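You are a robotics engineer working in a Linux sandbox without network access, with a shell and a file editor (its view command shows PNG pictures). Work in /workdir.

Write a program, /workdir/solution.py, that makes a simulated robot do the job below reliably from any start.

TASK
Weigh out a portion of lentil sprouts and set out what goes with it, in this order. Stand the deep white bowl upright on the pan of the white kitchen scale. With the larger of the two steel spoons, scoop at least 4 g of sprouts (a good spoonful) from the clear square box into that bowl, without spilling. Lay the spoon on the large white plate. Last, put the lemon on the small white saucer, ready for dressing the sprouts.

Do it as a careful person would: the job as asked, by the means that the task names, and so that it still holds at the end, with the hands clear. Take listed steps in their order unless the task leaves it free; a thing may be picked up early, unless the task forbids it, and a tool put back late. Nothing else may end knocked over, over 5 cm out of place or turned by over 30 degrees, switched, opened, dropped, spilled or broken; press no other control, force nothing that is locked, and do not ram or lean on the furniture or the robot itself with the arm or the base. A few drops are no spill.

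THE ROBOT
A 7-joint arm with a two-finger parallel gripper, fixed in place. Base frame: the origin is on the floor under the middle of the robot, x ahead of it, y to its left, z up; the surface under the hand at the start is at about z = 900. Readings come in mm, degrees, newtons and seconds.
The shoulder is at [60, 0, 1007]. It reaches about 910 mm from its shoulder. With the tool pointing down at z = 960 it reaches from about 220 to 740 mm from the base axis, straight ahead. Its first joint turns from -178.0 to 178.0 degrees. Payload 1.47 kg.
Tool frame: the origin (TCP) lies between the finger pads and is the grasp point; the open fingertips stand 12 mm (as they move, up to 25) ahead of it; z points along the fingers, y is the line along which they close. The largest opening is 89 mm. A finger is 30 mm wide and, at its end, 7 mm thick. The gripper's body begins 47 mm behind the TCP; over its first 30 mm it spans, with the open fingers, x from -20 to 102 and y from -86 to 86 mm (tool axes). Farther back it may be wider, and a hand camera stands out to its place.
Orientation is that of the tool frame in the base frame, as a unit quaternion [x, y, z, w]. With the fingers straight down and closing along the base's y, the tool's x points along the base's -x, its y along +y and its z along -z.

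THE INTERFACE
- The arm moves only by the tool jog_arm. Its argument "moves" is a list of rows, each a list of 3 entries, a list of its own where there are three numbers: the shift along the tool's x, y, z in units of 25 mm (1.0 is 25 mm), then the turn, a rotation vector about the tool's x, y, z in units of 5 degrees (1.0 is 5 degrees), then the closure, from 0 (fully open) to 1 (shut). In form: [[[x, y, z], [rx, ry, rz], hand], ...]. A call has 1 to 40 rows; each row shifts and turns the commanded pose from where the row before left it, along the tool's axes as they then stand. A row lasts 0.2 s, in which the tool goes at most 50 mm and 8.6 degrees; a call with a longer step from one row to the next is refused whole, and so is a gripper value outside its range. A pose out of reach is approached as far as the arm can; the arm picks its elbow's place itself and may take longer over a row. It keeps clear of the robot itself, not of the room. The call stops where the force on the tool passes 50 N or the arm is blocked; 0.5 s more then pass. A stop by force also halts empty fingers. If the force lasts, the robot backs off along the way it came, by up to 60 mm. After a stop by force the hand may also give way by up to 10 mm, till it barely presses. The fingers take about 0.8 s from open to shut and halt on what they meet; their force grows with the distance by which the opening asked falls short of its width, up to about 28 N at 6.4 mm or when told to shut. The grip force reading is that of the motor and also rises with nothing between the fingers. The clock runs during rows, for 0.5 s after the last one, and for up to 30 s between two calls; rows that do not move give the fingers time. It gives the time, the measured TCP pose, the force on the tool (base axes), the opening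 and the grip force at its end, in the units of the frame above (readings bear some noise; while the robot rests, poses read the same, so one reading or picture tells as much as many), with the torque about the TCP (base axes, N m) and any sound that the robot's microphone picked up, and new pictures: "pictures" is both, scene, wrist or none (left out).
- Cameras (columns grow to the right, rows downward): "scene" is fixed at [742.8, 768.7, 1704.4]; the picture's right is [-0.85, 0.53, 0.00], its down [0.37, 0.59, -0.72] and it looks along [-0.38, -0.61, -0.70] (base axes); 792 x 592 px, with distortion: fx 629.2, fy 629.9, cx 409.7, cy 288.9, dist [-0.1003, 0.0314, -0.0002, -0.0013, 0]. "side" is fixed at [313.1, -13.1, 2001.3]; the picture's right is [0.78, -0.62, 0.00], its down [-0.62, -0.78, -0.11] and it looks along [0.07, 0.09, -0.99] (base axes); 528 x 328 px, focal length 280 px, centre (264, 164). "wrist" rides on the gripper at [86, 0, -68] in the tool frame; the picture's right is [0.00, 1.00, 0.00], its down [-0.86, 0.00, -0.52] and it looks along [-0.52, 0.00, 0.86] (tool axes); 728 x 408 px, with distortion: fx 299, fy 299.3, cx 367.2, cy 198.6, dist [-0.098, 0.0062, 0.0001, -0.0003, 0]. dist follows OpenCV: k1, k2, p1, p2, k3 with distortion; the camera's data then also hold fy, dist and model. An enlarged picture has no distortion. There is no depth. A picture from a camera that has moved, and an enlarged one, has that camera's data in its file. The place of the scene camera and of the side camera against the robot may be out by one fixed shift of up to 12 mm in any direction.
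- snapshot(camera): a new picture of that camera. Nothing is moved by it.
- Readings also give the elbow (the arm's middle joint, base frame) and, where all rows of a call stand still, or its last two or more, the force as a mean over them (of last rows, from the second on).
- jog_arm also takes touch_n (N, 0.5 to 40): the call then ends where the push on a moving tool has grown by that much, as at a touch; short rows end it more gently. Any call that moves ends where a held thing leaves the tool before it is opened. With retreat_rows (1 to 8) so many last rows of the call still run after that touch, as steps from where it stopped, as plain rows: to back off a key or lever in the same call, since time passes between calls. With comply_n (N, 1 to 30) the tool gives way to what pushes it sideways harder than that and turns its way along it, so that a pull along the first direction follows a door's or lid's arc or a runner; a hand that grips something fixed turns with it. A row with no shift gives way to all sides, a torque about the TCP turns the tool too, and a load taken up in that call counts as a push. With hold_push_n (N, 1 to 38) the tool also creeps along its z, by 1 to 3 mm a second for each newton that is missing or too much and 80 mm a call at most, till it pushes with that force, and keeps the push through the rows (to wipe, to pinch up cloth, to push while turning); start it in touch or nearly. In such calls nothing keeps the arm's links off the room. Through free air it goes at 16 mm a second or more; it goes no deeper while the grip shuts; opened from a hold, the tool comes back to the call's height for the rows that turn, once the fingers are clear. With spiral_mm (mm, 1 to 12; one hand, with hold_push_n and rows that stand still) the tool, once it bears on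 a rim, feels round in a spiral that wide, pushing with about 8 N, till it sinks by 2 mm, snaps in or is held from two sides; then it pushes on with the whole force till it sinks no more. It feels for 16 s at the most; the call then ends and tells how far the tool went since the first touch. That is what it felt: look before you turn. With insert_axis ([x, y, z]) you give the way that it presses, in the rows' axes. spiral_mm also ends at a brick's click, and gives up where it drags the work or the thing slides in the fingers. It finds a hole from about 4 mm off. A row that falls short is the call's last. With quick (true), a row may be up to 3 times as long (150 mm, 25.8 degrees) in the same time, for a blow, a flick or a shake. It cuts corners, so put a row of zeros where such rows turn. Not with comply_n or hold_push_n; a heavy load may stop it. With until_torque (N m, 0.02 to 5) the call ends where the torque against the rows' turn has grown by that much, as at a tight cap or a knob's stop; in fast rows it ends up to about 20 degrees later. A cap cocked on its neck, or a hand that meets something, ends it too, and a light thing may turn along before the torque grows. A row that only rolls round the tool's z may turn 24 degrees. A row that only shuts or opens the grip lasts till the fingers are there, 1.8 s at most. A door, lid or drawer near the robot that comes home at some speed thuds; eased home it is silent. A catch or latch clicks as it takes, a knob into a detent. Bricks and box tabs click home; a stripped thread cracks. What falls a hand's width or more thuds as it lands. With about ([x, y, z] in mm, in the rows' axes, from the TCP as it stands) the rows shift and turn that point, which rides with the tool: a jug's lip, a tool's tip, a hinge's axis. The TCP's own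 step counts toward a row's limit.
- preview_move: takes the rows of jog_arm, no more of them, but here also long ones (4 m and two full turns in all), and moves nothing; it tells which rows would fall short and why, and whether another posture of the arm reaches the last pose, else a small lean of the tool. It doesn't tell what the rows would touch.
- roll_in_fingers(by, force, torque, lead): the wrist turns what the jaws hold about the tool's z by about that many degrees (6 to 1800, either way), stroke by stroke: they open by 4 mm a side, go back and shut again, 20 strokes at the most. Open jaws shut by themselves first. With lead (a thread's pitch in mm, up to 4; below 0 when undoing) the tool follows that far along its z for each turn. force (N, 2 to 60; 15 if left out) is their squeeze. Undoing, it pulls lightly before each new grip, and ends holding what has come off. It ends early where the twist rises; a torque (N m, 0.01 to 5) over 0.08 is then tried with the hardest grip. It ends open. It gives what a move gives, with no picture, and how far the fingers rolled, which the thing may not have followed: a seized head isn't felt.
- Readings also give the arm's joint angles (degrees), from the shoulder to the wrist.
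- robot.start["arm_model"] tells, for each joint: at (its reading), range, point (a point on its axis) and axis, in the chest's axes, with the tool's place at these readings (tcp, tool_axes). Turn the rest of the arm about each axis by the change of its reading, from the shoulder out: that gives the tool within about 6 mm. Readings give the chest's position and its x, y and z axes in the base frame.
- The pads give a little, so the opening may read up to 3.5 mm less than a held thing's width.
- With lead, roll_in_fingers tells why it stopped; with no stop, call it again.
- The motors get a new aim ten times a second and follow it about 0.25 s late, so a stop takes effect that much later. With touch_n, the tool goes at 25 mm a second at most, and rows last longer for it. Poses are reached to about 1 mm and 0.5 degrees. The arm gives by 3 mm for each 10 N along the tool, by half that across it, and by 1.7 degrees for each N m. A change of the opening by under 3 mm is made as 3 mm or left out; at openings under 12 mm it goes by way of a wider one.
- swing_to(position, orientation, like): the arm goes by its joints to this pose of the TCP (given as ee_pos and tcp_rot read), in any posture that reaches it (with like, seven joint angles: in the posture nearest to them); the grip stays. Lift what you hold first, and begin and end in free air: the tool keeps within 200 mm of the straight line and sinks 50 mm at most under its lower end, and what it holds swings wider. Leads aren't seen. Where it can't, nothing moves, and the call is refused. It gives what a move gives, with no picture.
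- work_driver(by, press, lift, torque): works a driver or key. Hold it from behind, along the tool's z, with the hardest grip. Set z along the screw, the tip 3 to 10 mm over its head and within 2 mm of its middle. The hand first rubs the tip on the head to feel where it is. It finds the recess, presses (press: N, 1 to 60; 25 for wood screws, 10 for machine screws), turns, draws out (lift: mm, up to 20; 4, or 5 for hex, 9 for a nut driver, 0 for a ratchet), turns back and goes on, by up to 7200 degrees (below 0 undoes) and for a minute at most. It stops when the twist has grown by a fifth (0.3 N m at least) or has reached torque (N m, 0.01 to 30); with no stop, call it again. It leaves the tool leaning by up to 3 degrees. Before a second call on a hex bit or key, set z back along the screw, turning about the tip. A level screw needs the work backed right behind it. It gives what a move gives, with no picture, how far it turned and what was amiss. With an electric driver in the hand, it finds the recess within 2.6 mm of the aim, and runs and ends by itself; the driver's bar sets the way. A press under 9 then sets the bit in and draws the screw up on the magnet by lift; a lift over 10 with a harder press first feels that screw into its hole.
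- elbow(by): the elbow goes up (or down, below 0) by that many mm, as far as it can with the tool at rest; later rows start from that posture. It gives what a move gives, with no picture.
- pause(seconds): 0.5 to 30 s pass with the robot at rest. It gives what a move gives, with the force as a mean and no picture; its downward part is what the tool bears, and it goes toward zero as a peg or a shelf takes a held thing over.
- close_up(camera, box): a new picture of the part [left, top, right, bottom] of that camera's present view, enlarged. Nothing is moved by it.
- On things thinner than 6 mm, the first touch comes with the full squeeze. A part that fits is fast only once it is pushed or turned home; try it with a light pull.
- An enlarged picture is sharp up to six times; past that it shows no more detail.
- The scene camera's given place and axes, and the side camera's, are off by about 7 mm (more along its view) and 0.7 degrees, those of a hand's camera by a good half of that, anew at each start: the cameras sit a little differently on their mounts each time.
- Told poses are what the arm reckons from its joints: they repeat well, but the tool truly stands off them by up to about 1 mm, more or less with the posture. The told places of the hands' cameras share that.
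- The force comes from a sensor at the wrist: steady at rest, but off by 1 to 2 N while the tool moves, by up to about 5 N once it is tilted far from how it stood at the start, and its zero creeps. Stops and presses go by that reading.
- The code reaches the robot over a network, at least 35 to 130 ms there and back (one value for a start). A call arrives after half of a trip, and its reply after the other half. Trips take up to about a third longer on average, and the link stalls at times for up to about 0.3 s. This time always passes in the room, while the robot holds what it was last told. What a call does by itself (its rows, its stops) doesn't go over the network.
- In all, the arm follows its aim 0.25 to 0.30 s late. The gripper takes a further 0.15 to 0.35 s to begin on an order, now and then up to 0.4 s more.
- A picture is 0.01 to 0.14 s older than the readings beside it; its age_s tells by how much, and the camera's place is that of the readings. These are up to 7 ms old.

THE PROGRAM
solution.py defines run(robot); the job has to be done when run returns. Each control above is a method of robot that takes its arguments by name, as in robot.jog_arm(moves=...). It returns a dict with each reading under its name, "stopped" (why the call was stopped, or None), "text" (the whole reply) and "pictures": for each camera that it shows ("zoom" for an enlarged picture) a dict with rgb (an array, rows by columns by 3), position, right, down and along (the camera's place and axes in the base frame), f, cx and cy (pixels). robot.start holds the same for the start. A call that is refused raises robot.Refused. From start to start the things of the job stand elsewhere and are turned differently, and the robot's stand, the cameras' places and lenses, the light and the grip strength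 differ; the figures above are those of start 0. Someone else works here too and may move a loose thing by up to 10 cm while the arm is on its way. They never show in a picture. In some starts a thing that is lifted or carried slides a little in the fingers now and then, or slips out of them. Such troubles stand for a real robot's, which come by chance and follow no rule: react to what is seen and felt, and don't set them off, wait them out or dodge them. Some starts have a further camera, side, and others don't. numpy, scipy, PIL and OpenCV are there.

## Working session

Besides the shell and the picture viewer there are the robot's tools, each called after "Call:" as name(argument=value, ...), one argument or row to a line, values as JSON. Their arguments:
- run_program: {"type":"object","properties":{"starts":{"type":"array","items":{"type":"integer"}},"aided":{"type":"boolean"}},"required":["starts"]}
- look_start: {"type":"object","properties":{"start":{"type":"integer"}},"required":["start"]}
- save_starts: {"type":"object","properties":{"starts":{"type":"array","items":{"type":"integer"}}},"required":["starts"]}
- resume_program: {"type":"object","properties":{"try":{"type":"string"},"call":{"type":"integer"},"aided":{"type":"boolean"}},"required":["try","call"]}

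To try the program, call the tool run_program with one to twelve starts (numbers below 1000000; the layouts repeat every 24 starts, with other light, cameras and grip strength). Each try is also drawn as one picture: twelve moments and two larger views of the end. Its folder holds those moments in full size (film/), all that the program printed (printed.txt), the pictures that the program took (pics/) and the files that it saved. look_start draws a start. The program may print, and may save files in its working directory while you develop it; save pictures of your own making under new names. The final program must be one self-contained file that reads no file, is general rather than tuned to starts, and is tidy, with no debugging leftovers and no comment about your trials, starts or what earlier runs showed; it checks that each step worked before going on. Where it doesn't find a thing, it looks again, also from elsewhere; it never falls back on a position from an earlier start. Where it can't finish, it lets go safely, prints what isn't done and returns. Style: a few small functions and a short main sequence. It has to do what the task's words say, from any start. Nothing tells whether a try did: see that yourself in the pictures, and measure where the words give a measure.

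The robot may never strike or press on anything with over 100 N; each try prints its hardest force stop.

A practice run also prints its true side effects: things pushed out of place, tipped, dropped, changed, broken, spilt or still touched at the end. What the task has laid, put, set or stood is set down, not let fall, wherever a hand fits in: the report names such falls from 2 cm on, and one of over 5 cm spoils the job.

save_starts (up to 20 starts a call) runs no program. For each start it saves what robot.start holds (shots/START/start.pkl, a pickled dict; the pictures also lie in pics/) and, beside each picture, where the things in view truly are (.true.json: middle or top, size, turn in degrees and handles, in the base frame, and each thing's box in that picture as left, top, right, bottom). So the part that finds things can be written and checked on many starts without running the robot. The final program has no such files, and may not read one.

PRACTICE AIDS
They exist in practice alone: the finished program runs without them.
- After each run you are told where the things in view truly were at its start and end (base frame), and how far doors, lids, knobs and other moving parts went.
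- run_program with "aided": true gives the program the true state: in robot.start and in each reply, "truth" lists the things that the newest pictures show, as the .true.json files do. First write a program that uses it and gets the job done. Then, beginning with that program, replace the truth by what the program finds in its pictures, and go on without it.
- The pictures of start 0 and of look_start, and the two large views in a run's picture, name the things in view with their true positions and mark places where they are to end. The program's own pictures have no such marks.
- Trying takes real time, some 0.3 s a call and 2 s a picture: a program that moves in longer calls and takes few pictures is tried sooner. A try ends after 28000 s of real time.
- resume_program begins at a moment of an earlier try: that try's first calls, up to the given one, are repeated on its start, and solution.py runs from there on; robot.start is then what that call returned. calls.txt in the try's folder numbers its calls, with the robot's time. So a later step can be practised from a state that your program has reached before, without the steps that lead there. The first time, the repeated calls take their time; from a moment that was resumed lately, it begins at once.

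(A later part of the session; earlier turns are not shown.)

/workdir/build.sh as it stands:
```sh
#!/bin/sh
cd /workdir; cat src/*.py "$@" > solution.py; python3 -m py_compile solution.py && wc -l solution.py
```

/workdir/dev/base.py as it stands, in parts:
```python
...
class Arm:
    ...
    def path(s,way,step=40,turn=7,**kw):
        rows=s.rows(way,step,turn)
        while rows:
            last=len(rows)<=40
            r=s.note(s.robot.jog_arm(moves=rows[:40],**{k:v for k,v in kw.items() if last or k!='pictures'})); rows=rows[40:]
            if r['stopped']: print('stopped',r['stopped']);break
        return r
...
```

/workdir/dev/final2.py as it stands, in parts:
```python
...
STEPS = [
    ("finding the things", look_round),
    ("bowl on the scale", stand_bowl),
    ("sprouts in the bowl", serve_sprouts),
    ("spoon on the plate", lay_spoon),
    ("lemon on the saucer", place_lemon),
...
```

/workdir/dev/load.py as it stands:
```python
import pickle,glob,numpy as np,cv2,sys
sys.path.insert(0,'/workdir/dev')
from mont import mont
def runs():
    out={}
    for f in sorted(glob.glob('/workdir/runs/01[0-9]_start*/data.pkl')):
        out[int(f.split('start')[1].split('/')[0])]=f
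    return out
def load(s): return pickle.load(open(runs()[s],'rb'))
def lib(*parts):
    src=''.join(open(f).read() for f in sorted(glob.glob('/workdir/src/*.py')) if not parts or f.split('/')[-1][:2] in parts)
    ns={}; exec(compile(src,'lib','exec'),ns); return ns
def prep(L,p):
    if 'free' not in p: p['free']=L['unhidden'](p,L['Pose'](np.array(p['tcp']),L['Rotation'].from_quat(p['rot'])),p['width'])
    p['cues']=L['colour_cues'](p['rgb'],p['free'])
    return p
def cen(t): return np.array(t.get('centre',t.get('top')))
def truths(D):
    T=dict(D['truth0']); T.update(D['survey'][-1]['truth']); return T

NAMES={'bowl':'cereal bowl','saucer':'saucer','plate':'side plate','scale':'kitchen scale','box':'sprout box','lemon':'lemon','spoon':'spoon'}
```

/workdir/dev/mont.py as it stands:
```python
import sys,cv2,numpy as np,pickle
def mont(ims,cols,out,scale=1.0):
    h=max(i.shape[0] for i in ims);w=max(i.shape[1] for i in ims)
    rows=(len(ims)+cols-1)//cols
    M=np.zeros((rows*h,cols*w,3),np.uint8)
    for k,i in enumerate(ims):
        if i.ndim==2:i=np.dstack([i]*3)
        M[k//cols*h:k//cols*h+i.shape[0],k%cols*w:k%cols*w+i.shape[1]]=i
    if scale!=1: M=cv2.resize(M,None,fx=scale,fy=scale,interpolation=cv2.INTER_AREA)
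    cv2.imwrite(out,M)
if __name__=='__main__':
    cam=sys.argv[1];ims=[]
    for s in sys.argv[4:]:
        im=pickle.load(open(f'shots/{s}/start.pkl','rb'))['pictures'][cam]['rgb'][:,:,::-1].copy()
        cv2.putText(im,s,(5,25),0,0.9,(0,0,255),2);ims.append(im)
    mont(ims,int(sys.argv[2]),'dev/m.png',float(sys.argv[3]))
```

```bash
cd /workdir && for L in runs/037_start173/log.txt runs/038_start176/log.txt; do echo == $L; n=$(grep -n "read 333" $L | head -1 | cut -d: -f1); tail -n +$n $L | sed -E 's/\] \[[^]]*\] F/] F/; s/ +/ /g' | cut -c1-125 | awk '/see box r30/{print; exit} {print}' | grep -vE "1180|w 33.4 *$" | head -60; done
```

```text
== runs/037_start173/log.txt
 read 333
162.9 [ 18 288 1040 -115 -14 0] F [0.4, 0.0, 0.1] w 34.6 
 see spoon r130 v10 0.59 [337. 98.] 264 err [3. 4.]
165.3 [ 18 291 1038 -115 -14 0] F [-0.2, -0.1, 0.1] w 34.6 
169.0 [ 18 291 967 -114 -14 0] F [0.0, -0.2, -0.2] w 34.6 touch
 see spoon r30 v11 0.55 [336. 97.] 264 err [2. 3.]
171.6 [ 19 291 968 -114 -14 0] F [-0.1, -0.1, 0.1] w 21.3 
174.0 [ 18 291 945 -114 -14 0] F [0.1, 0.3, 0.1] w 21.3 stopped in row 9: the force on the tool changed by as much a touch
174.9 [ 18 291 945 -114 -14 0] F [0.0, 0.1, 0.0] w 21.3 
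176.2 [ 19 294 979 -116 -14 0] F [0.0, -0.1, -0.2] w 21.3 
177.3 [ 19 294 1038 -116 -14 0] F [-0.1, -0.1, -0.1] w 21.3 
SETBACK got no grip on the spoon
178.4 [ 19 294 1080 -115 -14 0] F [-0.1, 0.0, 0.0] w 21.3 
186.8 [ 21 298 1038 -118 -30 0] F [0.0, -0.1, 0.1] w 34.6 
 see spoon r130 v12 0.63 [337. 96.] 264 err [3. 2.]
189.2 [ 21 298 1037 -117 -30 0] F [0.1, 0.1, 0.0] w 34.6 
192.9 [ 21 298 965 -117 -30 0] F [0.2, 0.2, -0.2] w 34.6 touch
 see spoon r30 v13 0.64 [337. 96.] 264 err [3. 2.]
195.4 [ 21 298 965 -117 -30 0] F [0.2, 0.0, 0.1] w 20.5 
198.2 [ 19 292 936 -115 -30 0] F [0.1, 0.1, -0.1] w 20.5 stopped in row 10: the force on the tool changed by as much touch
199.7 [ 19 292 936 -115 -30 0] F [0.0, 0.2, -0.1] w 7.2 
201.1 [ 19 292 956 -115 -30 0] F [0.0, 0.3, -0.6] w 7.2 spoon 
202.4 [ 19 292 1030 -115 -30 0] F [0.1, 0.2, -0.6] w 7.2 spoon 
205.4 [ 24 445 1086 -43 -30 0] F [-0.3, 0.1, -0.8] w 7.2 spoon 
 MOVED lemon [393.0, 63.0, 928.0] -35.0 -> [407.0, 71.0, 929.0] -40.0 tilt 27
 in hand spoon off [ 2. -1. -0.] tilt 14 w 7.2
 see box r130 v14 0.79 [568. 152.] 89 err [-2. 2.]
207.6 [ 24 450 1086 -42 -30 0] F [-0.1, 0.0, -0.5] w 7.2 spoon 
210.2 [ 21 483 1069 -39 8 0] F [-0.3, 0.2, 0.2] w 7.2 spoon touch
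 in hand spoon off [ 2. -1. -0.] tilt 41 w 7.2
 see box r30 v15 0.65 [573. 152.] 89 err [3. 2.]
== runs/038_start176/log.txt
 read 333
149.4 [ 57 398 1037 154 -30 -1] F [0.6, 0.0, 0.2] w 34.1 
 see spoon r130 v10 0.67 [271. 328.] 211 err [2. 0.]
151.5 [ 57 400 1037 154 -30 0] F [0.4, -0.1, -0.1] w 34.1 
155.1 [ 57 399 965 155 -30 0] F [0.5, -0.3, 0.7] w 34.1 touch
 see spoon r30 v11 0.70 [270. 328.] 211 err [1. 0.]
157.2 [ 57 399 965 155 -30 0] F [0.6, -0.4, 0.4] w 26.0 
160.0 [ 58 387 932 153 -30 0] F [0.8, -0.2, 0.1] w 26.0 touch
161.4 [ 58 387 932 153 -30 0] F [0.7, 0.0, 0.3] w 7.2 
162.7 [ 58 386 952 153 -30 0] F [0.6, -0.3, -0.4] w 7.2 spoon 
163.9 [ 58 386 1029 153 -30 0] F [0.5, 0.0, -0.4] w 7.2 spoon 
169.7 [ 65 510 1082 -42 -30 0] F [1.0, -0.4, -0.6] w 7.2 spoon 
 in hand spoon off [ 1. 1. -0.] tilt 12 w 7.2
 see box r130 v12 0.76 [364. 507.] 42 err [-4. -2.]
171.6 [ 66 512 1081 -41 -30 0] F [0.4, -0.2, -0.6] w 7.2 spoon 
174.2 [ 63 543 1066 -39 8 1] F [0.3, -0.1, -0.2] w 7.2 spoon touch
 in hand spoon off [2. 1. 0.] tilt 40 w 7.2
 see box r30 v13 0.54 [365. 508.] 45 err [-3. -1.]
```

```bash
cd /workdir && ./build.sh && awk 'length>120' solution.py; cp solution.py dev/final3.py; diff dev/final2.py dev/final3.py
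```

```text
881 solution.py
596a597,601
> def finger_room(eyes, pose, opening, target):
>     """The gap between the fingers in this pose and the target's neighbours."""
>     return eyes.clearance(np.vstack(finger_corners(pose, opening)), [target])
> 
> 
601,602c606
<         gap = eyes.clearance(np.vstack(finger_corners(end, opening)), [target])
<         return index + 2 * max(0, 12 - gap) + 0.2 * max(0, stretch(end) - 610)
---
>         return index + 2 * max(0, 12 - finger_room(eyes, end, opening, target)) + 0.2 * max(0, stretch(end) - 610)
632a637,640
>     room = finger_room(eyes, way[-1], opening, name)
>     if room < -2:
>         opening = max(opening + 2 * room, widths[1] + 6)
>         arm.set_opening(opening)
```

Call:
run_program(
  starts=[177,178,179,180,181,182,183,184,185,186,187,188],
)

```text
start 177: the program ran to its end; ended at 198 s after 145 calls; force stops 0; side effects: none; picture: runs/039_start177/film.png
truly, at the start (base frame, mm): cereal bowl middle [380.0, 156.0, 934.0], turned 62.0 degrees; kitchen scale pan top [583.0, 397.0, 918.0], turned -45.0 degrees; spoon middle [226.0, 360.0, 909.0], turned -150.0 degrees; sprout box middle [368.0, 509.0, 933.0], turned -45.0 degrees; side plate middle [85.0, 509.0, 910.0], turned -45.0 degrees; lemon middle [325.0, 297.0, 928.0], turned 45.0 degrees; saucer middle [185.0, 693.0, 909.0], turned 144.0 degrees
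truly, at the end (base frame, mm): cereal bowl middle [587.0, 403.0, 952.0], turned -6.0 degrees; kitchen scale pan top [583.0, 397.0, 918.0], turned -45.0 degrees; spoon middle [82.0, 514.0, 923.0], turned 87.0 degrees; sprout box middle [368.0, 509.0, 933.0], turned -45.0 degrees; side plate middle [85.0, 509.0, 910.0], turned -45.0 degrees; lemon middle [183.0, 690.0, 932.0], turned 78.0 degrees; saucer middle [185.0, 693.0, 909.0], turned 144.0 degrees; bottle cap middle [205.0, 903.0, 1086.0], turned -25.0 degrees; oil bottle middle [205.0, 903.0, 996.0], turned -25.0 degrees; box lid middle [509.0, 792.0, 905.0], turned -45.0 degrees
truly, parts that move: kitchen scale tare button slides from 0 (shut) to 2 (open) mm: -0 at the start, -0 to -0 on the way, -0 at the end; kettle switch turns from 0 (shut) to 14 (open) degrees: 0 at the start, 0 to 0 on the way, 0 at the end; dial turns from 0 (shut) to 355 (open) degrees: 0 at the start, 0 to 0 on the way, 0 at the end; kettle lid turns from 0 (shut) to 82 (open) degrees: -0 at the start, -0 to -0 on the way, -0 at the end
7 g of sprouts in the bowl
Done.

start 178: the program ran to its end; ended at 267 s after 207 calls; force stops 0; side effects: none; picture: runs/039_start178/film.png
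truly, at the start (base frame, mm): cereal bowl middle [501.0, 104.0, 934.0], turned 169.0 degrees; kitchen scale pan top [654.0, 326.0, 918.0], turned -45.0 degrees; spoon middle [261.0, 393.0, 909.0], turned -42.0 degrees; sprout box middle [438.0, 439.0, 933.0], turned -45.0 degrees; side plate middle [-6.0, 570.0, 910.0], turned 119.0 degrees; lemon middle [308.0, 192.0, 928.0], turned -57.0 degrees; saucer middle [268.0, 656.0, 909.0], turned 138.0 degrees; kitchen scale tare button middle [619.0, 214.0, 919.0], slid to -0.0 (shut 0.0, open 2.0); kitchen scale middle [641.0, 314.0, 909.0], turned -45.0 degrees
truly, at the end (base frame, mm): cereal bowl middle [656.0, 326.0, 952.0], turned 111.0 degrees; kitchen scale pan top [654.0, 326.0, 918.0], turned -45.0 degrees; spoon middle [-6.0, 567.0, 922.0], turned 96.0 degrees; sprout box middle [438.0, 439.0, 933.0], turned -45.0 degrees; side plate middle [-6.0, 570.0, 910.0], turned 119.0 degrees; lemon middle [268.0, 658.0, 932.0], turned -105.0 degrees; saucer middle [268.0, 656.0, 909.0], turned 138.0 degrees; bottle cap middle [276.0, 832.0, 1086.0], turned -25.0 degrees; oil bottle middle [276.0, 832.0, 996.0], turned -25.0 degrees; tumbler middle [35.0, 884.0, 946.0], turned -45.0 degrees; box lid middle [580.0, 721.0, 905.0], turned -45.0 degrees
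truly, parts that move: kitchen scale tare button slides from 0 (shut) to 2 (open) mm: -0 at the start, -0 to -0 on the way, -0 at the end; kettle switch turns from 0 (shut) to 14 (open) degrees: 0 at the start, 0 to 0 on the way, 0 at the end; dial turns from 0 (shut) to 355 (open) degrees: 0 at the start, 0 to 0 on the way, 0 at the end; kettle lid turns from 0 (shut) to 82 (open) degrees: -0 at the start, -0 to -0 on the way, -0 at the end; left bowl cupboard door turns from 0 (shut) to 108 (open) degrees: 0 at the start, 0 to 0 on the way, 0 at the end; top counter drawer slides from 0 (shut) to 475 (open) mm: 0 at the start, 0 to 0 on the way, 0 at the end; second counter drawer slides from 0 (shut) to 475 (open) mm: 0 at the start, 0 to 0 on the way, 0 at the end
Setback: the bowl slid in the fingers
8 g of sprouts in the bowl
Done.

start 179: the program ran to its end; ended at 200 s after 143 calls; force stops 0; side effects: none; picture: runs/039_start179/film.png
truly, at the start (base frame, mm): cereal bowl middle [404.0, -239.0, 934.0], turned -80.0 degrees; kitchen scale pan top [643.0, -182.0, 918.0], turned -90.0 degrees; spoon middle [356.0, 83.0, 909.0], turned -9.0 degrees; sprout box middle [570.0, 50.0, 933.0], turned -90.0 degrees; side plate middle [337.0, 387.0, 910.0], turned -13.0 degrees; lemon middle [405.0, -51.0, 928.0], turned -84.0 degrees; saucer middle [567.0, 284.0, 909.0], turned -96.0 degrees; bottle cap middle [734.0, 443.0, 1086.0], turned -70.0 degrees
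truly, at the end (base frame, mm): cereal bowl middle [647.0, -180.0, 952.0], turned -140.0 degrees; kitchen scale pan top [643.0, -182.0, 918.0], turned -90.0 degrees; spoon middle [338.0, 390.0, 923.0], turned 55.0 degrees; sprout box middle [570.0, 50.0, 933.0], turned -90.0 degrees; side plate middle [337.0, 387.0, 910.0], turned -13.0 degrees; lemon middle [562.0, 281.0, 932.0], turned 34.0 degrees; saucer middle [567.0, 284.0, 909.0], turned -96.0 degrees; bottle cap middle [734.0, 443.0, 1086.0], turned -70.0 degrees; oil bottle middle [734.0, 443.0, 996.0], turned -70.0 degrees; box lid middle [870.0, 150.0, 905.0], turned -90.0 degrees
truly, parts that move: kitchen scale tare button slides from 0 (shut) to 2 (open) mm: -0 at the start, -0 to -0 on the way, -0 at the end; kettle switch turns from 0 (shut) to 14 (open) degrees: 0 at the start, 0 to 0 on the way, 0 at the end; dial turns from 0 (shut) to 355 (open) degrees: 0 at the start, 0 to 0 on the way, 0 at the end; kettle lid turns from 0 (shut) to 82 (open) degrees: -0 at the start, -0 to -0 on the way, -0 at the end
7 g of sprouts in the bowl
Done.

start 180: the program ran to its end; ended at 315 s after 270 calls; force stops 0; side effects: none; picture: runs/039_start180/film.png
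truly, at the start (base frame, mm): cereal bowl middle [432.0, 258.0, 934.0], turned 66.0 degrees; kitchen scale pan top [619.0, 432.0, 918.0], turned -45.0 degrees; spoon middle [223.0, 410.0, 909.0], turned 68.0 degrees; sprout box middle [403.0, 545.0, 933.0], turned -45.0 degrees; side plate middle [114.0, 572.0, 910.0], turned 124.0 degrees; lemon middle [336.0, 359.0, 928.0], turned -133.0 degrees; saucer middle [274.0, 760.0, 909.0], turned 74.0 degrees
truly, at the end (base frame, mm): cereal bowl middle [620.0, 437.0, 952.0], turned -12.0 degrees; kitchen scale pan top [619.0, 432.0, 918.0], turned -45.0 degrees; spoon middle [113.0, 576.0, 922.0], turned 85.0 degrees; sprout box middle [403.0, 545.0, 933.0], turned -45.0 degrees; side plate middle [114.0, 572.0, 910.0], turned 124.0 degrees; lemon middle [273.0, 762.0, 932.0], turned -110.0 degrees; saucer middle [274.0, 760.0, 909.0], turned 74.0 degrees; bottle cap middle [240.0, 938.0, 1086.0], turned -25.0 degrees; oil bottle middle [240.0, 938.0, 996.0], turned -25.0 degrees; box lid middle [544.0, 828.0, 905.0], turned -45.0 degrees
truly, parts that move: kitchen scale tare button slides from 0 (shut) to 2 (open) mm: -0 at the start, -0 to -0 on the way, -0 at the end; kettle switch turns from 0 (shut) to 14 (open) degrees: 0 at the start, 0 to 0 on the way, 0 at the end; dial turns from 0 (shut) to 355 (open) degrees: 0 at the start, 0 to 0 on the way, 0 at the end; left bowl cupboard door turns from 0 (shut) to 108 (open) degrees: 0 at the start, 0 to 0 on the way, 0 at the end
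Setback: lost sight of the bowl
8 g of sprouts in the bowl
Done.

start 181: the program ran to its end; ended at 207 s after 143 calls; force stops 0; side effects: none; picture: runs/039_start181/film.png
truly, at the start (base frame, mm): cereal bowl middle [498.0, 120.0, 934.0], turned 39.0 degrees; kitchen scale pan top [654.0, 326.0, 918.0], turned -45.0 degrees; spoon middle [252.0, 286.0, 909.0], turned -127.0 degrees; sprout box middle [438.0, 438.0, 933.0], turned -45.0 degrees; side plate middle [123.0, 460.0, 910.0], turned 116.0 degrees; lemon middle [363.0, 258.0, 928.0], turned 89.0 degrees; saucer middle [363.0, 653.0, 909.0], turned -144.0 degrees; kitchen scale tare button middle [619.0, 214.0, 919.0], slid to -0.0 (shut 0.0, open 2.0); kitchen scale middle [641.0, 313.0, 909.0], turned -45.0 degrees
truly, at the end (base frame, mm): cereal bowl middle [660.0, 328.0, 952.0], turned -27.0 degrees; kitchen scale pan top [654.0, 326.0, 918.0], turned -45.0 degrees; spoon middle [123.0, 465.0, 923.0], turned 82.0 degrees; sprout box middle [438.0, 438.0, 933.0], turned -45.0 degrees; side plate middle [123.0, 460.0, 910.0], turned 116.0 degrees; lemon middle [361.0, 648.0, 932.0], turned 61.0 degrees; saucer middle [363.0, 653.0, 909.0], turned -144.0 degrees; bottle cap middle [276.0, 832.0, 1086.0], turned -25.0 degrees; oil bottle middle [276.0, 832.0, 996.0], turned -25.0 degrees; box lid middle [580.0, 721.0, 905.0], turned -45.0 degrees; kitchen scale middle [641.0, 313.0, 909.0], turned -45.0 degrees
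truly, parts that move: kitchen scale tare button slides from 0 (shut) to 2 (open) mm: -0 at the start, -0 to -0 on the way, -0 at the end; kettle switch turns from 0 (shut) to 14 (open) degrees: 0 at the start, 0 to 0 on the way, 0 at the end; dial turns from 0 (shut) to 355 (open) degrees: 0 at the start, 0 to 0 on the way, 0 at the end; left bowl cupboard door turns from 0 (shut) to 108 (open) degrees: 0 at the start, 0 to 0 on the way, 0 at the end; cupboard lamp switch rocker turns from -7 (shut) to 7 (open) degrees: -7 at the start, -7 to -7 on the way, -7 at the end
8 g of sprouts in the bowl
Done.

start 182: the program ran to its end; ended at 224 s after 162 calls; force stops 0; side effects: none; picture: runs/039_start182/film.png
truly, at the start (base frame, mm): cereal bowl middle [372.0, -239.0, 934.0], turned 59.0 degrees; kitchen scale pan top [643.0, -182.0, 918.0], turned -90.0 degrees; spoon middle [370.0, 30.0, 909.0], turned 0.0 degrees; sprout box middle [570.0, 50.0, 933.0], turned -90.0 degrees; side plate middle [370.0, 250.0, 910.0], turned -90.0 degrees; lemon middle [356.0, -45.0, 928.0], turned 21.0 degrees; saucer middle [567.0, 309.0, 909.0], turned -99.0 degrees
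truly, at the end (base frame, mm): cereal bowl middle [647.0, -181.0, 952.0], turned -4.0 degrees; kitchen scale pan top [643.0, -182.0, 918.0], turned -90.0 degrees; spoon middle [372.0, 252.0, 923.0], turned 38.0 degrees; sprout box middle [570.0, 50.0, 933.0], turned -90.0 degrees; side plate middle [370.0, 250.0, 910.0], turned -90.0 degrees; lemon middle [561.0, 307.0, 932.0], turned 34.0 degrees; saucer middle [567.0, 309.0, 909.0], turned -99.0 degrees; bottle cap middle [734.0, 443.0, 1086.0], turned -70.0 degrees; oil bottle middle [734.0, 443.0, 996.0], turned -70.0 degrees; tumbler middle [600.0, 650.0, 946.0], turned -90.0 degrees; box lid middle [870.0, 150.0, 905.0], turned -90.0 degrees
truly, parts that move: kitchen scale tare button slides from 0 (shut) to 2 (open) mm: -0 at the start, -0 to -0 on the way, -0 at the end; kettle switch turns from 0 (shut) to 14 (open) degrees: 0 at the start, 0 to 0 on the way, 0 at the end; dial turns from 0 (shut) to 355 (open) degrees: 0 at the start, 0 to 0 on the way, 0 at the end
7 g of sprouts in the bowl
Done.

start 183: the program ran to its end; ended at 196 s after 143 calls; force stops 0; side effects: none; picture: runs/039_start183/film.png
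truly, at the start (base frame, mm): cereal bowl middle [475.0, -174.0, 934.0], turned -172.0 degrees; kitchen scale pan top [643.0, -32.0, 918.0], turned -90.0 degrees; spoon middle [370.0, 180.0, 909.0], turned 0.0 degrees; sprout box middle [570.0, 200.0, 933.0], turned -90.0 degrees; side plate middle [372.0, 449.0, 910.0], turned -138.0 degrees; lemon middle [351.0, 113.0, 928.0], turned 173.0 degrees; saucer middle [620.0, 442.0, 909.0], turned 102.0 degrees
truly, at the end (base frame, mm): cereal bowl middle [647.0, -32.0, 952.0], turned 127.0 degrees; kitchen scale pan top [643.0, -32.0, 918.0], turned -90.0 degrees; spoon middle [375.0, 449.0, 923.0], turned 55.0 degrees; sprout box middle [570.0, 200.0, 933.0], turned -90.0 degrees; side plate middle [372.0, 449.0, 910.0], turned -138.0 degrees; lemon middle [623.0, 443.0, 932.0], turned -141.0 degrees; saucer middle [620.0, 442.0, 909.0], turned 102.0 degrees; bottle cap middle [734.0, 593.0, 1086.0], turned -70.0 degrees; oil bottle middle [734.0, 593.0, 996.0], turned -70.0 degrees; box lid middle [870.0, 300.0, 905.0], turned -90.0 degrees; kitchen scale middle [625.0, -32.0, 909.0], turned -90.0 degrees
truly, parts that move: kitchen scale tare button slides from 0 (shut) to 2 (open) mm: -0 at the start, -0 to -0 on the way, -0 at the end; kettle switch turns from 0 (shut) to 14 (open) degrees: 0 at the start, 0 to 0 on the way, 0 at the end; kettle lid turns from 0 (shut) to 82 (open) degrees: -0 at the start, -0 to -0 on the way, -0 at the end; dial turns from 0 (shut) to 355 (open) degrees: 0 at the start, 0 to 0 on the way, 0 at the end
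7 g of sprouts in the bowl
Done.

start 184: the program ran to its end; ended at 193 s after 143 calls; force stops 0; side effects: none; picture: runs/039_start184/film.png
truly, at the start (base frame, mm): cereal bowl middle [401.0, -80.0, 934.0], turned 1.0 degrees; kitchen scale pan top [643.0, -32.0, 918.0], turned -90.0 degrees; spoon middle [381.0, 250.0, 909.0], turned -111.0 degrees; sprout box middle [570.0, 200.0, 933.0], turned -90.0 degrees; side plate middle [359.0, 597.0, 910.0], turned -78.0 degrees; lemon middle [330.0, 83.0, 928.0], turned 154.0 degrees; saucer middle [654.0, 402.0, 909.0], turned 91.0 degrees; kitchen scale tare button middle [539.0, -87.0, 919.0], slid to -0.0 (shut 0.0, open 2.0); kitchen scale middle [625.0, -32.0, 909.0], turned -90.0 degrees
truly, at the end (base frame, mm): cereal bowl middle [646.0, -30.0, 952.0], turned -68.0 degrees; kitchen scale pan top [643.0, -32.0, 918.0], turned -90.0 degrees; spoon middle [359.0, 598.0, 922.0], turned 64.0 degrees; sprout box middle [570.0, 200.0, 933.0], turned -90.0 degrees; side plate middle [359.0, 597.0, 910.0], turned -78.0 degrees; lemon middle [654.0, 403.0, 932.0], turned -146.0 degrees; saucer middle [654.0, 402.0, 909.0], turned 90.0 degrees; bottle cap middle [734.0, 593.0, 1086.0], turned -70.0 degrees; oil bottle middle [734.0, 593.0, 996.0], turned -70.0 degrees; box lid middle [870.0, 300.0, 905.0], turned -90.0 degrees; kitchen scale middle [625.0, -32.0, 909.0], turned -90.0 degrees
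truly, parts that move: kitchen scale tare button slides from 0 (shut) to 2 (open) mm: -0 at the start, -0 to -0 on the way, -0 at the end; kettle switch turns from 0 (shut) to 14 (open) degrees: 0 at the start, 0 to 0 on the way, 0 at the end; dial turns from 0 (shut) to 355 (open) degrees: 0 at the start, 0 to 0 on the way, 0 at the end; kettle lid turns from 0 (shut) to 82 (open) degrees: -0 at the start, -0 to -0 on the way, -0 at the end; left bowl cupboard door turns from 0 (shut) to 108 (open) degrees: 0 at the start, 0 to 0 on the way, 0 at the end; top counter drawer slides from 0 (shut) to 475 (open) mm: 0 at the start, 0 to 0 on the way, 0 at the end; second counter drawer slides from 0 (shut) to 475 (open) mm: 0 at the start, 0 to 0 on the way, 0 at the end; cupboard lamp switch rocker turns from -7 (shut) to 7 (open) degrees: -7 at the start, -7 to -7 on the way, -7 at the end
7 g of sprouts in the bowl
Done.

start 185: the program ran to its end; ended at 278 s after 193 calls; force stops 0; side effects: none; picture: runs/039_start185/film.png
truly, at the start (base frame, mm): cereal bowl middle [349.0, -187.0, 934.0], turned -177.0 degrees; kitchen scale pan top [643.0, -132.0, 918.0], turned -90.0 degrees; spoon middle [370.0, 80.0, 909.0], turned 0.0 degrees; sprout box middle [570.0, 100.0, 933.0], turned -90.0 degrees; side plate middle [382.0, 422.0, 910.0], turned 19.0 degrees; lemon middle [433.0, 166.0, 928.0], turned 87.0 degrees; saucer middle [629.0, 309.0, 909.0], turned 73.0 degrees; kitchen scale tare button middle [539.0, -187.0, 919.0], slid to -0.0 (shut 0.0, open 2.0); kitchen scale middle [625.0, -132.0, 909.0], turned -90.0 degrees
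truly, at the end (base frame, mm): cereal bowl middle [647.0, -127.0, 952.0], turned 125.0 degrees; kitchen scale pan top [643.0, -132.0, 918.0], turned -90.0 degrees; spoon middle [383.0, 424.0, 923.0], turned 52.0 degrees; sprout box middle [570.0, 100.0, 933.0], turned -90.0 degrees; side plate middle [382.0, 422.0, 910.0], turned 19.0 degrees; lemon middle [624.0, 308.0, 932.0], turned 7.0 degrees; saucer middle [629.0, 309.0, 909.0], turned 73.0 degrees; bottle cap middle [734.0, 493.0, 1086.0], turned -70.0 degrees; oil bottle middle [734.0, 493.0, 996.0], turned -70.0 degrees; box lid middle [870.0, 200.0, 905.0], turned -90.0 degrees; kitchen scale middle [625.0, -132.0, 909.0], turned -90.0 degrees
truly, parts that move: kitchen scale tare button slides from 0 (shut) to 2 (open) mm: -0 at the start, -0 to -0 on the way, -0 at the end; kettle switch turns from 0 (shut) to 14 (open) degrees: 0 at the start, 0 to 0 on the way, 0 at the end; dial turns from 0 (shut) to 355 (open) degrees: 0 at the start, 0 to 0 on the way, 0 at the end; kettle lid turns from 0 (shut) to 82 (open) degrees: -0 at the start, -0 to -0 on the way, -0 at the end; top counter drawer slides from 0 (shut) to 475 (open) mm: 0 at the start, 0 to 0 on the way, 0 at the end
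7 g of sprouts in the bowl
Setback: the lemon slid in the fingers
Done.

start 186: the program ran to its end; ended at 197 s after 143 calls; force stops 0; side effects: none; picture: runs/039_start186/film.png
truly, at the start (base frame, mm): cereal bowl middle [478.0, 142.0, 934.0], turned 32.0 degrees; kitchen scale pan top [619.0, 362.0, 918.0], turned -45.0 degrees; spoon middle [222.0, 260.0, 909.0], turned 134.0 degrees; sprout box middle [403.0, 474.0, 933.0], turned -45.0 degrees; side plate middle [12.0, 549.0, 910.0], turned -165.0 degrees; lemon middle [381.0, 275.0, 928.0], turned -79.0 degrees; saucer middle [250.0, 658.0, 909.0], turned -60.0 degrees; kitchen scale tare button middle [584.0, 249.0, 919.0], slid to -0.0 (shut 0.0, open 2.0); kitchen scale middle [606.0, 349.0, 909.0], turned -45.0 degrees
truly, at the end (base frame, mm): cereal bowl middle [619.0, 367.0, 952.0], turned -32.0 degrees; kitchen scale pan top [619.0, 362.0, 918.0], turned -45.0 degrees; spoon middle [12.0, 552.0, 922.0], turned 95.0 degrees; sprout box middle [403.0, 474.0, 933.0], turned -45.0 degrees; side plate middle [12.0, 549.0, 910.0], turned -165.0 degrees; lemon middle [250.0, 661.0, 932.0], turned -105.0 degrees; saucer middle [250.0, 658.0, 909.0], turned -60.0 degrees; bottle cap middle [240.0, 868.0, 1086.0], turned -25.0 degrees; oil bottle middle [240.0, 868.0, 996.0], turned -25.0 degrees; box lid middle [544.0, 757.0, 905.0], turned -45.0 degrees
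truly, parts that move: kitchen scale tare button slides from 0 (shut) to 2 (open) mm: -0 at the start, -0 to -0 on the way, -0 at the end; kettle switch turns from 0 (shut) to 14 (open) degrees: 0 at the start, 0 to 0 on the way, 0 at the end; dial turns from 0 (shut) to 355 (open) degrees: 0 at the start, 0 to 0 on the way, 0 at the end; kettle lid turns from 0 (shut) to 82 (open) degrees: -0 at the start, -0 to -0 on the way, -0 at the end; top counter drawer slides from 0 (shut) to 475 (open) mm: 0 at the start, 0 to 0 on the way, 0 at the end
7 g of sprouts in the bowl
Done.

start 187: the program ran to its end; ended at 239 s after 183 calls; force stops 0; side effects: none; picture: runs/039_start187/film.png
truly, at the start (base frame, mm): cereal bowl middle [386.0, 204.0, 934.0], turned 58.0 degrees; kitchen scale pan top [583.0, 397.0, 918.0], turned -45.0 degrees; spoon middle [181.0, 375.0, 909.0], turned 18.0 degrees; sprout box middle [367.0, 509.0, 933.0], turned -45.0 degrees; side plate middle [10.0, 544.0, 910.0], turned 150.0 degrees; lemon middle [225.0, 271.0, 928.0], turned -137.0 degrees; saucer middle [215.0, 686.0, 909.0], turned -134.0 degrees
truly, at the end (base frame, mm): cereal bowl middle [584.0, 398.0, 952.0], turned -15.0 degrees; kitchen scale pan top [583.0, 397.0, 918.0], turned -45.0 degrees; spoon middle [9.0, 546.0, 922.0], turned 96.0 degrees; sprout box middle [367.0, 509.0, 933.0], turned -45.0 degrees; side plate middle [10.0, 544.0, 910.0], turned 150.0 degrees; lemon middle [216.0, 688.0, 932.0], turned -96.0 degrees; saucer middle [215.0, 686.0, 909.0], turned -134.0 degrees; bottle cap middle [205.0, 903.0, 1086.0], turned -25.0 degrees; oil bottle middle [205.0, 903.0, 996.0], turned -25.0 degrees; box lid middle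 [509.0, 792.0, 905.0], turned -45.0 degrees
truly, parts that move: kitchen scale tare button slides from 0 (shut) to 2 (open) mm: -0 at the start, -0 to -0 on the way, -0 at the end; kettle switch turns from 0 (shut) to 14 (open) degrees: 0 at the start, 0 to 0 on the way, 0 at the end; dial turns from 0 (shut) to 355 (open) degrees: 0 at the start, 0 to 0 on the way, 0 at the end; kettle lid turns from 0 (shut) to 82 (open) degrees: -0 at the start, -0 to -0 on the way, -0 at the end; left bowl cupboard door turns from 0 (shut) to 108 (open) degrees: 0 at the start, 0 to 0 on the way, 0 at the end
Setback: the spoon slipped out of the fingers
6 g of sprouts in the bowl
Done.

start 188: the program ran to its end; ended at 201 s after 143 calls; force stops 0; side effects: none; picture: runs/039_start188/film.png
truly, at the start (base frame, mm): cereal bowl middle [445.0, -178.0, 934.0], turned -89.0 degrees; kitchen scale pan top [693.0, -132.0, 918.0], turned -90.0 degrees; spoon middle [382.0, 130.0, 909.0], turned 13.0 degrees; sprout box middle [620.0, 100.0, 933.0], turned -90.0 degrees; side plate middle [395.0, 458.0, 910.0], turned -22.0 degrees; lemon middle [388.0, 3.0, 928.0], turned 7.0 degrees; saucer middle [705.0, 323.0, 909.0], turned 157.0 degrees; kitchen scale tare button middle [589.0, -187.0, 919.0], slid to -0.0 (shut 0.0, open 2.0); kitchen scale middle [675.0, -132.0, 909.0], turned -90.0 degrees
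truly, at the end (base frame, mm): cereal bowl middle [700.0, -127.0, 952.0], turned -155.0 degrees; kitchen scale pan top [693.0, -132.0, 918.0], turned -90.0 degrees; spoon middle [393.0, 463.0, 922.0], turned 54.0 degrees; sprout box middle [620.0, 100.0, 933.0], turned -90.0 degrees; side plate middle [395.0, 458.0, 910.0], turned -22.0 degrees; lemon middle [704.0, 324.0, 932.0], turned 36.0 degrees; saucer middle [705.0, 323.0, 909.0], turned 157.0 degrees; bottle cap middle [784.0, 493.0, 1086.0], turned -70.0 degrees; oil bottle middle [784.0, 493.0, 996.0], turned -70.0 degrees; box lid middle [920.0, 200.0, 905.0], turned -90.0 degrees; kitchen scale middle [675.0, -132.0, 909.0], turned -90.0 degrees
truly, parts that move: kitchen scale tare button slides from 0 (shut) to 2 (open) mm: -0 at the start, -0 to -0 on the way, -0 at the end; kettle switch turns from 0 (shut) to 14 (open) degrees: 0 at the start, 0 to 0 on the way, 0 at the end; dial turns from 0 (shut) to 355 (open) degrees: 0 at the start, 0 to 0 on the way, 0 at the end; kettle lid turns from 0 (shut) to 82 (open) degrees: -0 at the start, -0 to -0 on the way, -0 at the end; left bowl cupboard door turns from 0 (shut) to 108 (open) degrees: 0 at the start, 0 to 0 on the way, 0 at the end; top counter drawer slides from 0 (shut) to 475 (open) mm: 0 at the start, 0 to 0 on the way, 0 at the end
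8 g of sprouts in the bowl
Done.
```

View /workdir/runs/039_start180/film.png

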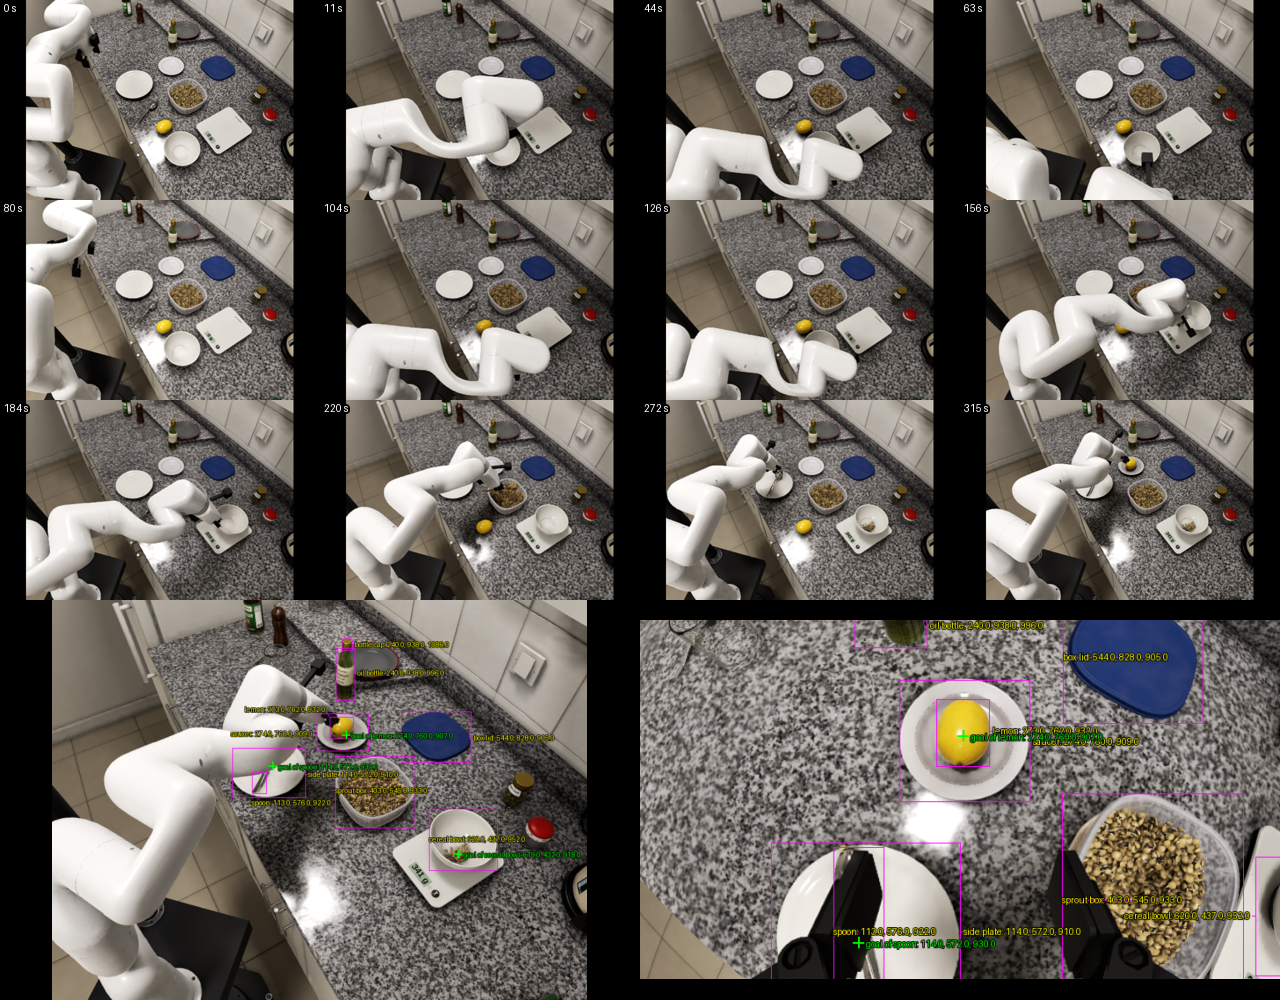

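```bash
cd /workdir && sed -n '26,215p' runs/039_start180/calls.txt | grep -v preview | awk '{printf "%s:%d%s ", $1,$2,($4=="jog_arm"?"":"("$4")")}'
```

```text
26:23 27:23 28:35(swing_to) 29:37 31:38 32:39 34:40 35:43 36:44 37:46 39:47 40:48 42:50 43:50 45:52 46:53 48:56 49:57 50:59(swing_to) 51:61 53:62 54:63 56:65 57:66 59:67 60:68 62:70 63:71 65:72 66:73 68:75 69:75 71:77 72:78 74:80 75:80 76:84(swing_to) 77:86 79:87 80:88 82:89 83:92 84:93 85:95 87:96 88:97 90:98 91:101 92:102 93:104 95:105 96:106 98:107 99:110 100:111 101:113 103:114 104:114 106:115 107:119 108:120 109:123 110:125 111:128 113:129 114:130 115:131 116:132 117:133 118:134 119:135 120:136 121:137 122:138 123:139 124:140 125:141 127:143 128:144 129:145 130:146 132:147 133:148 135:149 136:151 137:152 138:153 140:154 141:155 143:156 144:157 145:158 146:160 148:161 149:161 151:163 152:164 153:165 154:166 156:167 157:168 159:169 160:171 161:174 162:176 163:177 164:178 166:182 167:184 169:185 170:186 171:186(close_up) 172:188(swing_to) 173:190 175:191 176:192 178:194 179:197 180:198 181:201 182:203 183:204 184:205 186:207 187:208 189:209 190:212 191:213 192:214 193:220 195:223 196:224 198:225 199:226 200:227 201:228 203:229 204:229 206:231 207:232 208:233 209:234 211:234 212:235 214:236 215:238 
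```

```bash
cd /workdir && cat > dev/bowlonly.py <<'EOF'


STEPS[2:] = []
EOF
./build.sh dev/debug.py dev/bowlonly.py
```

```text
946 solution.py
```

Call:
run_program(
  starts=[180],
  aided=true,
)

```text
start 180: the program ran to its end; ended at 98 s after 79 calls; force stops 0; side effects: none; picture: runs/040_start180/film.png
truly, at the start (base frame, mm): cereal bowl middle [432.0, 258.0, 934.0], turned 66.0 degrees; kitchen scale pan top [619.0, 432.0, 918.0], turned -45.0 degrees; spoon middle [223.0, 410.0, 909.0], turned 68.0 degrees; sprout box middle [403.0, 545.0, 933.0], turned -45.0 degrees; side plate middle [114.0, 572.0, 910.0], turned 124.0 degrees; lemon middle [336.0, 359.0, 928.0], turned -133.0 degrees; saucer middle [274.0, 760.0, 909.0], turned 74.0 degrees
truly, at the end (base frame, mm): cereal bowl middle [619.0, 437.0, 952.0], turned -10.0 degrees; kitchen scale pan top [619.0, 432.0, 918.0], turned -45.0 degrees; spoon middle [223.0, 410.0, 909.0], turned 68.0 degrees; sprout box middle [403.0, 545.0, 933.0], turned -45.0 degrees; side plate middle [114.0, 572.0, 910.0], turned 124.0 degrees; lemon middle [336.0, 359.0, 928.0], turned -133.0 degrees; saucer middle [274.0, 760.0, 909.0], turned 74.0 degrees; kitchen scale tare button middle [584.0, 320.0, 919.0], slid to -0.0 (shut 0.0, open 2.0); kitchen scale middle [606.0, 420.0, 909.0], turned -45.0 degrees; dial middle [813.0, 531.0, 948.0], turned to 0.0 degrees (shut 0.0, open 355.0); jar lid middle [767.0, 647.0, 974.0], turned -45.0 degrees; kitchen timer middle [813.0, 531.0, 917.0], turned -45.0 degrees; lentil jar middle [767.0, 647.0, 939.0], turned -45.0 degrees
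truly, parts that move: kitchen scale tare button slides from 0 (shut) to 2 (open) mm: -0 at the start, -0 to -0 on the way, -0 at the end; kettle switch turns from 0 (shut) to 14 (open) degrees: 0 at the start, 0 to 0 on the way, 0 at the end; dial turns from 0 (shut) to 355 (open) degrees: 0 at the start, 0 to 0 on the way, 0 at the end
Done.
```

```bash
cd /workdir && cp dev/final3.py solution.py; grep -E "see|SETB|MOVED" runs/040_start180/log.txt | sed 's/  */ /g' | tr '\n' '|'; cat dev/cv.py
```

```text
 see bowl r680 v7 0.62 [430. 259.] 0.0 err [-2. 1.]| see scale r680 v7 0.59 [602. 420.] 45 err [-4. -0.]| see display r10 v7 -0.00 [652. 491.] 121 err None| see spoon r680 v7 0.47 [223. 410.] 68 err [-0. -0.]| see box r680 v7 0.54 [401. 545.] 36 err [-2. 0.]| see plate r680 v7 0.82 [112. 571.] 0.0 err [-2. -1.]| see lemon r680 v7 0.77 [332. 357.] 47 err [-4. -2.]| see saucer r680 v7 0.74 [271. 756.] 0.0 err [-3. -4.]| see bowl r130 v8 0.39 [430. 260.] 0.0 err [-2. 2.]| see bowl r30 v9 0.31 [429. 261.] 0.0 err [-3. 3.]| see bowl r130 v10 0.32 [429. 260.] 0.0 err [-3. 2.]| see bowl r130 v11 0.35 [430. 260.] 0.0 err [-2. 2.]| see bowl r30 v12 0.42 [429. 261.] 0.0 err [-3. 3.]| see scale r130 v13 0.84 [605. 423.] 45 err [-1. 3.]| see scale r30 v14 0.67 [605. 423.] 45 err [-1. 3.]| MOVED cereal bowl [619.0, 437.0, 964.0] -11.0 -> [619.0, 437.0, 952.0] -10.0 tilt 0| see bowl on scale r130 v15 0.48 [616. 439.] 0.0 err [-3. 2.]| see scale r130 v16 0.52 [607. 421.] 45 err [1. 1.]|import sys; sys.path.insert(0,'dev')
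from load import *
L=lib(); globals().update(L)
cue=sys.argv[1]; ims=[]
for a in sys.argv[4:]:
    r,i=a.split(':'); V=pickle.load(open(glob.glob('runs/'+r)[0]+'/views.pkl','rb')); v=V[int(i)]
    c=colour_cues(v['rgb'],v['free']); ims+= [v['rgb'][:,:,::-1]]+[(c[k]*255).astype(np.uint8) for k in cue.split(',')]
mont(ims,int(sys.argv[2]),'dev/m.png',float(sys.argv[3]))
```

```bash
cd /workdir && python3 dev/cv.py white 4 0.5 040_start180:8 040_start180:9 040_start180:15 040_start180:16 && python3 - <<'EOF'
import sys; sys.path.insert(0,'dev')
from load import *
L=lib(); V=pickle.load(open('runs/040_start180/views.pkl','rb'))
for i in (3,8,9,15,16):
    v=V[i]; rgb=cv2.blur(v['rgb'].astype(np.float32),(3,3)); grey=rgb.mean(2)
    sp = cv2.blur(np.abs(grey - cv2.blur(grey, (9, 9))), (9, 9)) / (grey + 20)
    g=(sp > 0.06) & (np.ptp(rgb, axis=2) < 0.25 * rgb.max(2)) & (grey > 40)&(v['free']>0); ref=np.median(rgb[g],0)
    n=rgb/ref; light=n.mean(2); w=cv2.blur(n[...,0]-n[...,2],(7,7))/(cv2.blur(light,(7,7))+.02)
    even=cv2.morphologyEx(light,cv2.MORPH_OPEN,np.ones((7,7))); rough=1-even/(cv2.morphologyEx(light,cv2.MORPH_CLOSE,np.ones((7,7)))+1e-3)
    t=v['truth']['cereal bowl']; P=L['project'](v,np.array(t['centre'])+[0,0,34]+np.column_stack([L['CIRCLE']*66,np.zeros(72)])).astype(int); P=P[(P[:,0]>=0)&(P[:,0]<728)&(P[:,1]>=0)&(P[:,1]<408)]; P=P[v['free'][P[:,1],P[:,0]]>0]
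    print(i,ref.round(),*[np.percentile(a[P[:,1],P[:,0]],[10,50,90]).round(2) for a in(even,rough,w)])
EOF
```

```text
3 [201. 167. 152.] [0.86 1.09 1.12] [0.01 0.02 0.05] [0.05 0.06 0.12]
8 [205. 171. 155.] [0.59 0.88 1.02] [0.   0.01 0.02] [0.06 0.1  0.17]
9 [248. 217. 193.] [0.54 0.81 0.87] [0.   0.01 0.1 ] [0.09 0.12 0.18]
15 [218. 182. 165.] [0.64 1.02 1.1 ] [0.   0.01 0.02] [0.05 0.07 0.17]
16 [245. 216. 191.] [0.87 0.92 0.98] [0.   0.01 0.01] [0.08 0.1  0.11]
```

View /workdir/dev/m.png

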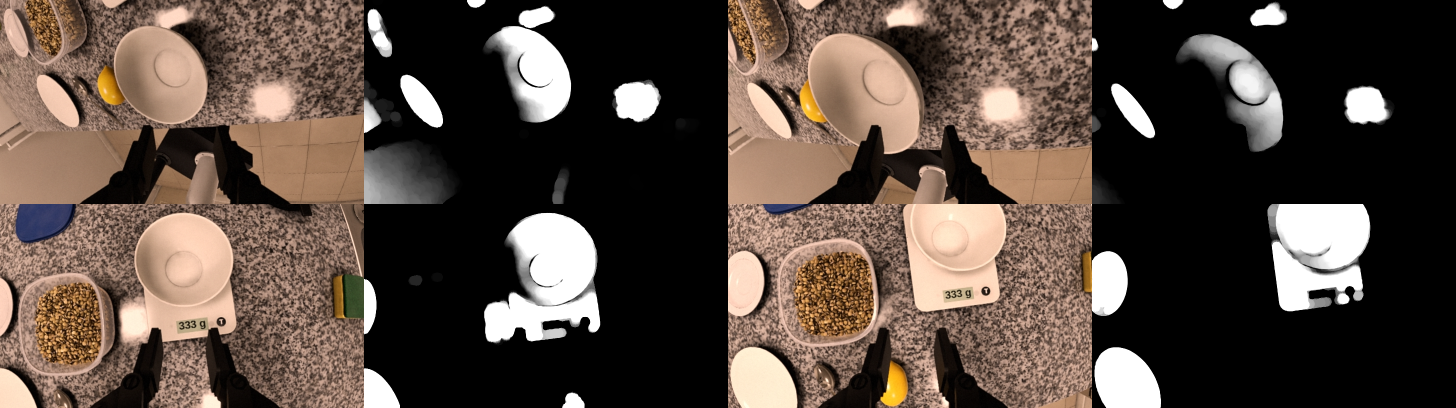

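```bash
cd /workdir && cat > dev/cast.py <<'EOF'
import sys; sys.path.insert(0,'dev')
from load import *
def stat(rgb,free):
    rgb=cv2.blur(rgb.astype(np.float32),(3,3)); grey=rgb.mean(2)
    sp = cv2.blur(np.abs(grey - cv2.blur(grey, (9, 9))), (9, 9)) / (grey + 20)
    s=(sp>0.06)&(grey>40)&(free>0); sat=np.ptp(rgb,axis=2)/(rgb.max(2)+1)
    p=np.percentile(sat[s],[25,50,75]); lim=max(0.25,p[0]+0.12)
    return p, np.median(grey[s&(sat<0.25)]) if (s&(sat<0.25)).any() else 0, np.median(grey[s&(sat<lim)]), np.median(rgb[s&(sat<lim)],0)
R=[]
for d in sorted(glob.glob('runs/0[234]*/views.pkl')):
    V=pickle.load(open(d,'rb')); 
    if len(V)<8: continue
    S=[stat(v['rgb'],v['free']) for v in V[:22]]
    R.append((np.median([s[0][0] for s in S]),max(s[0][0] for s in S),d[5:-10],S[3][0].round(2),round(S[3][1]),round(S[3][2]),S[3][3].round()))
R.sort(key=lambda r:-r[0]); print(len(R))
for r in R[:8]+R[len(R)//2:][:1]: print('%.2f %.2f'%r[:2],*r[2:])
R=[]
for d in glob.glob('shots/*/start.pkl'):
    P=pickle.load(open(d,'rb'))['pictures']
    for c in('wrist','scene'): im=P[c]['rgb']; R.append((round(stat(im,np.ones(im.shape[:2]))[0][0],2),c,d.split('/')[1]))
print(len(R),sorted(R)[::-1][:10])
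EOF
python3 dev/cast.py
```

```text
59
0.29 0.29 040_start180 [0.29 0.32 0.35] 173 101 [122.  97.  84.]
0.18 0.19 022_start91 [0.18 0.2  0.22] 112 111 [100. 113. 120.]
0.18 0.18 021_start91 [0.18 0.2  0.22] 111 110 [ 99. 112. 119.]
0.17 0.17 030_start62 [0.17 0.19 0.22] 135 133 [122. 133. 144.]
0.13 0.14 024_start97 [0.14 0.16 0.18] 118 118 [109. 118. 127.]
0.13 0.14 030_start97 [0.14 0.16 0.18] 119 119 [110. 118. 128.]
0.13 0.13 025_start110 [0.13 0.15 0.18] 115 115 [108. 113. 125.]
0.11 0.12 024_start107 [0.12 0.14 0.16] 98 98 [ 92.  97. 105.]
0.05 0.06 021_start83 [0.06 0.07 0.09] 117 117 [113. 116. 121.]
116 [(np.float64(0.18), 'scene', '9'), (np.float64(0.17), 'wrist', '214'), (np.float64(0.16), 'scene', '8'), (np.float64(0.15), 'scene', '33'), (np.float64(0.14), 'wrist', '37'), (np.float64(0.13), 'wrist', '208'), (np.float64(0.13), 'scene', '214'), (np.float64(0.13), 'scene', '204'), (np.float64(0.12), 'wrist', '204'), (np.float64(0.12), 'wrist', '203')]
```

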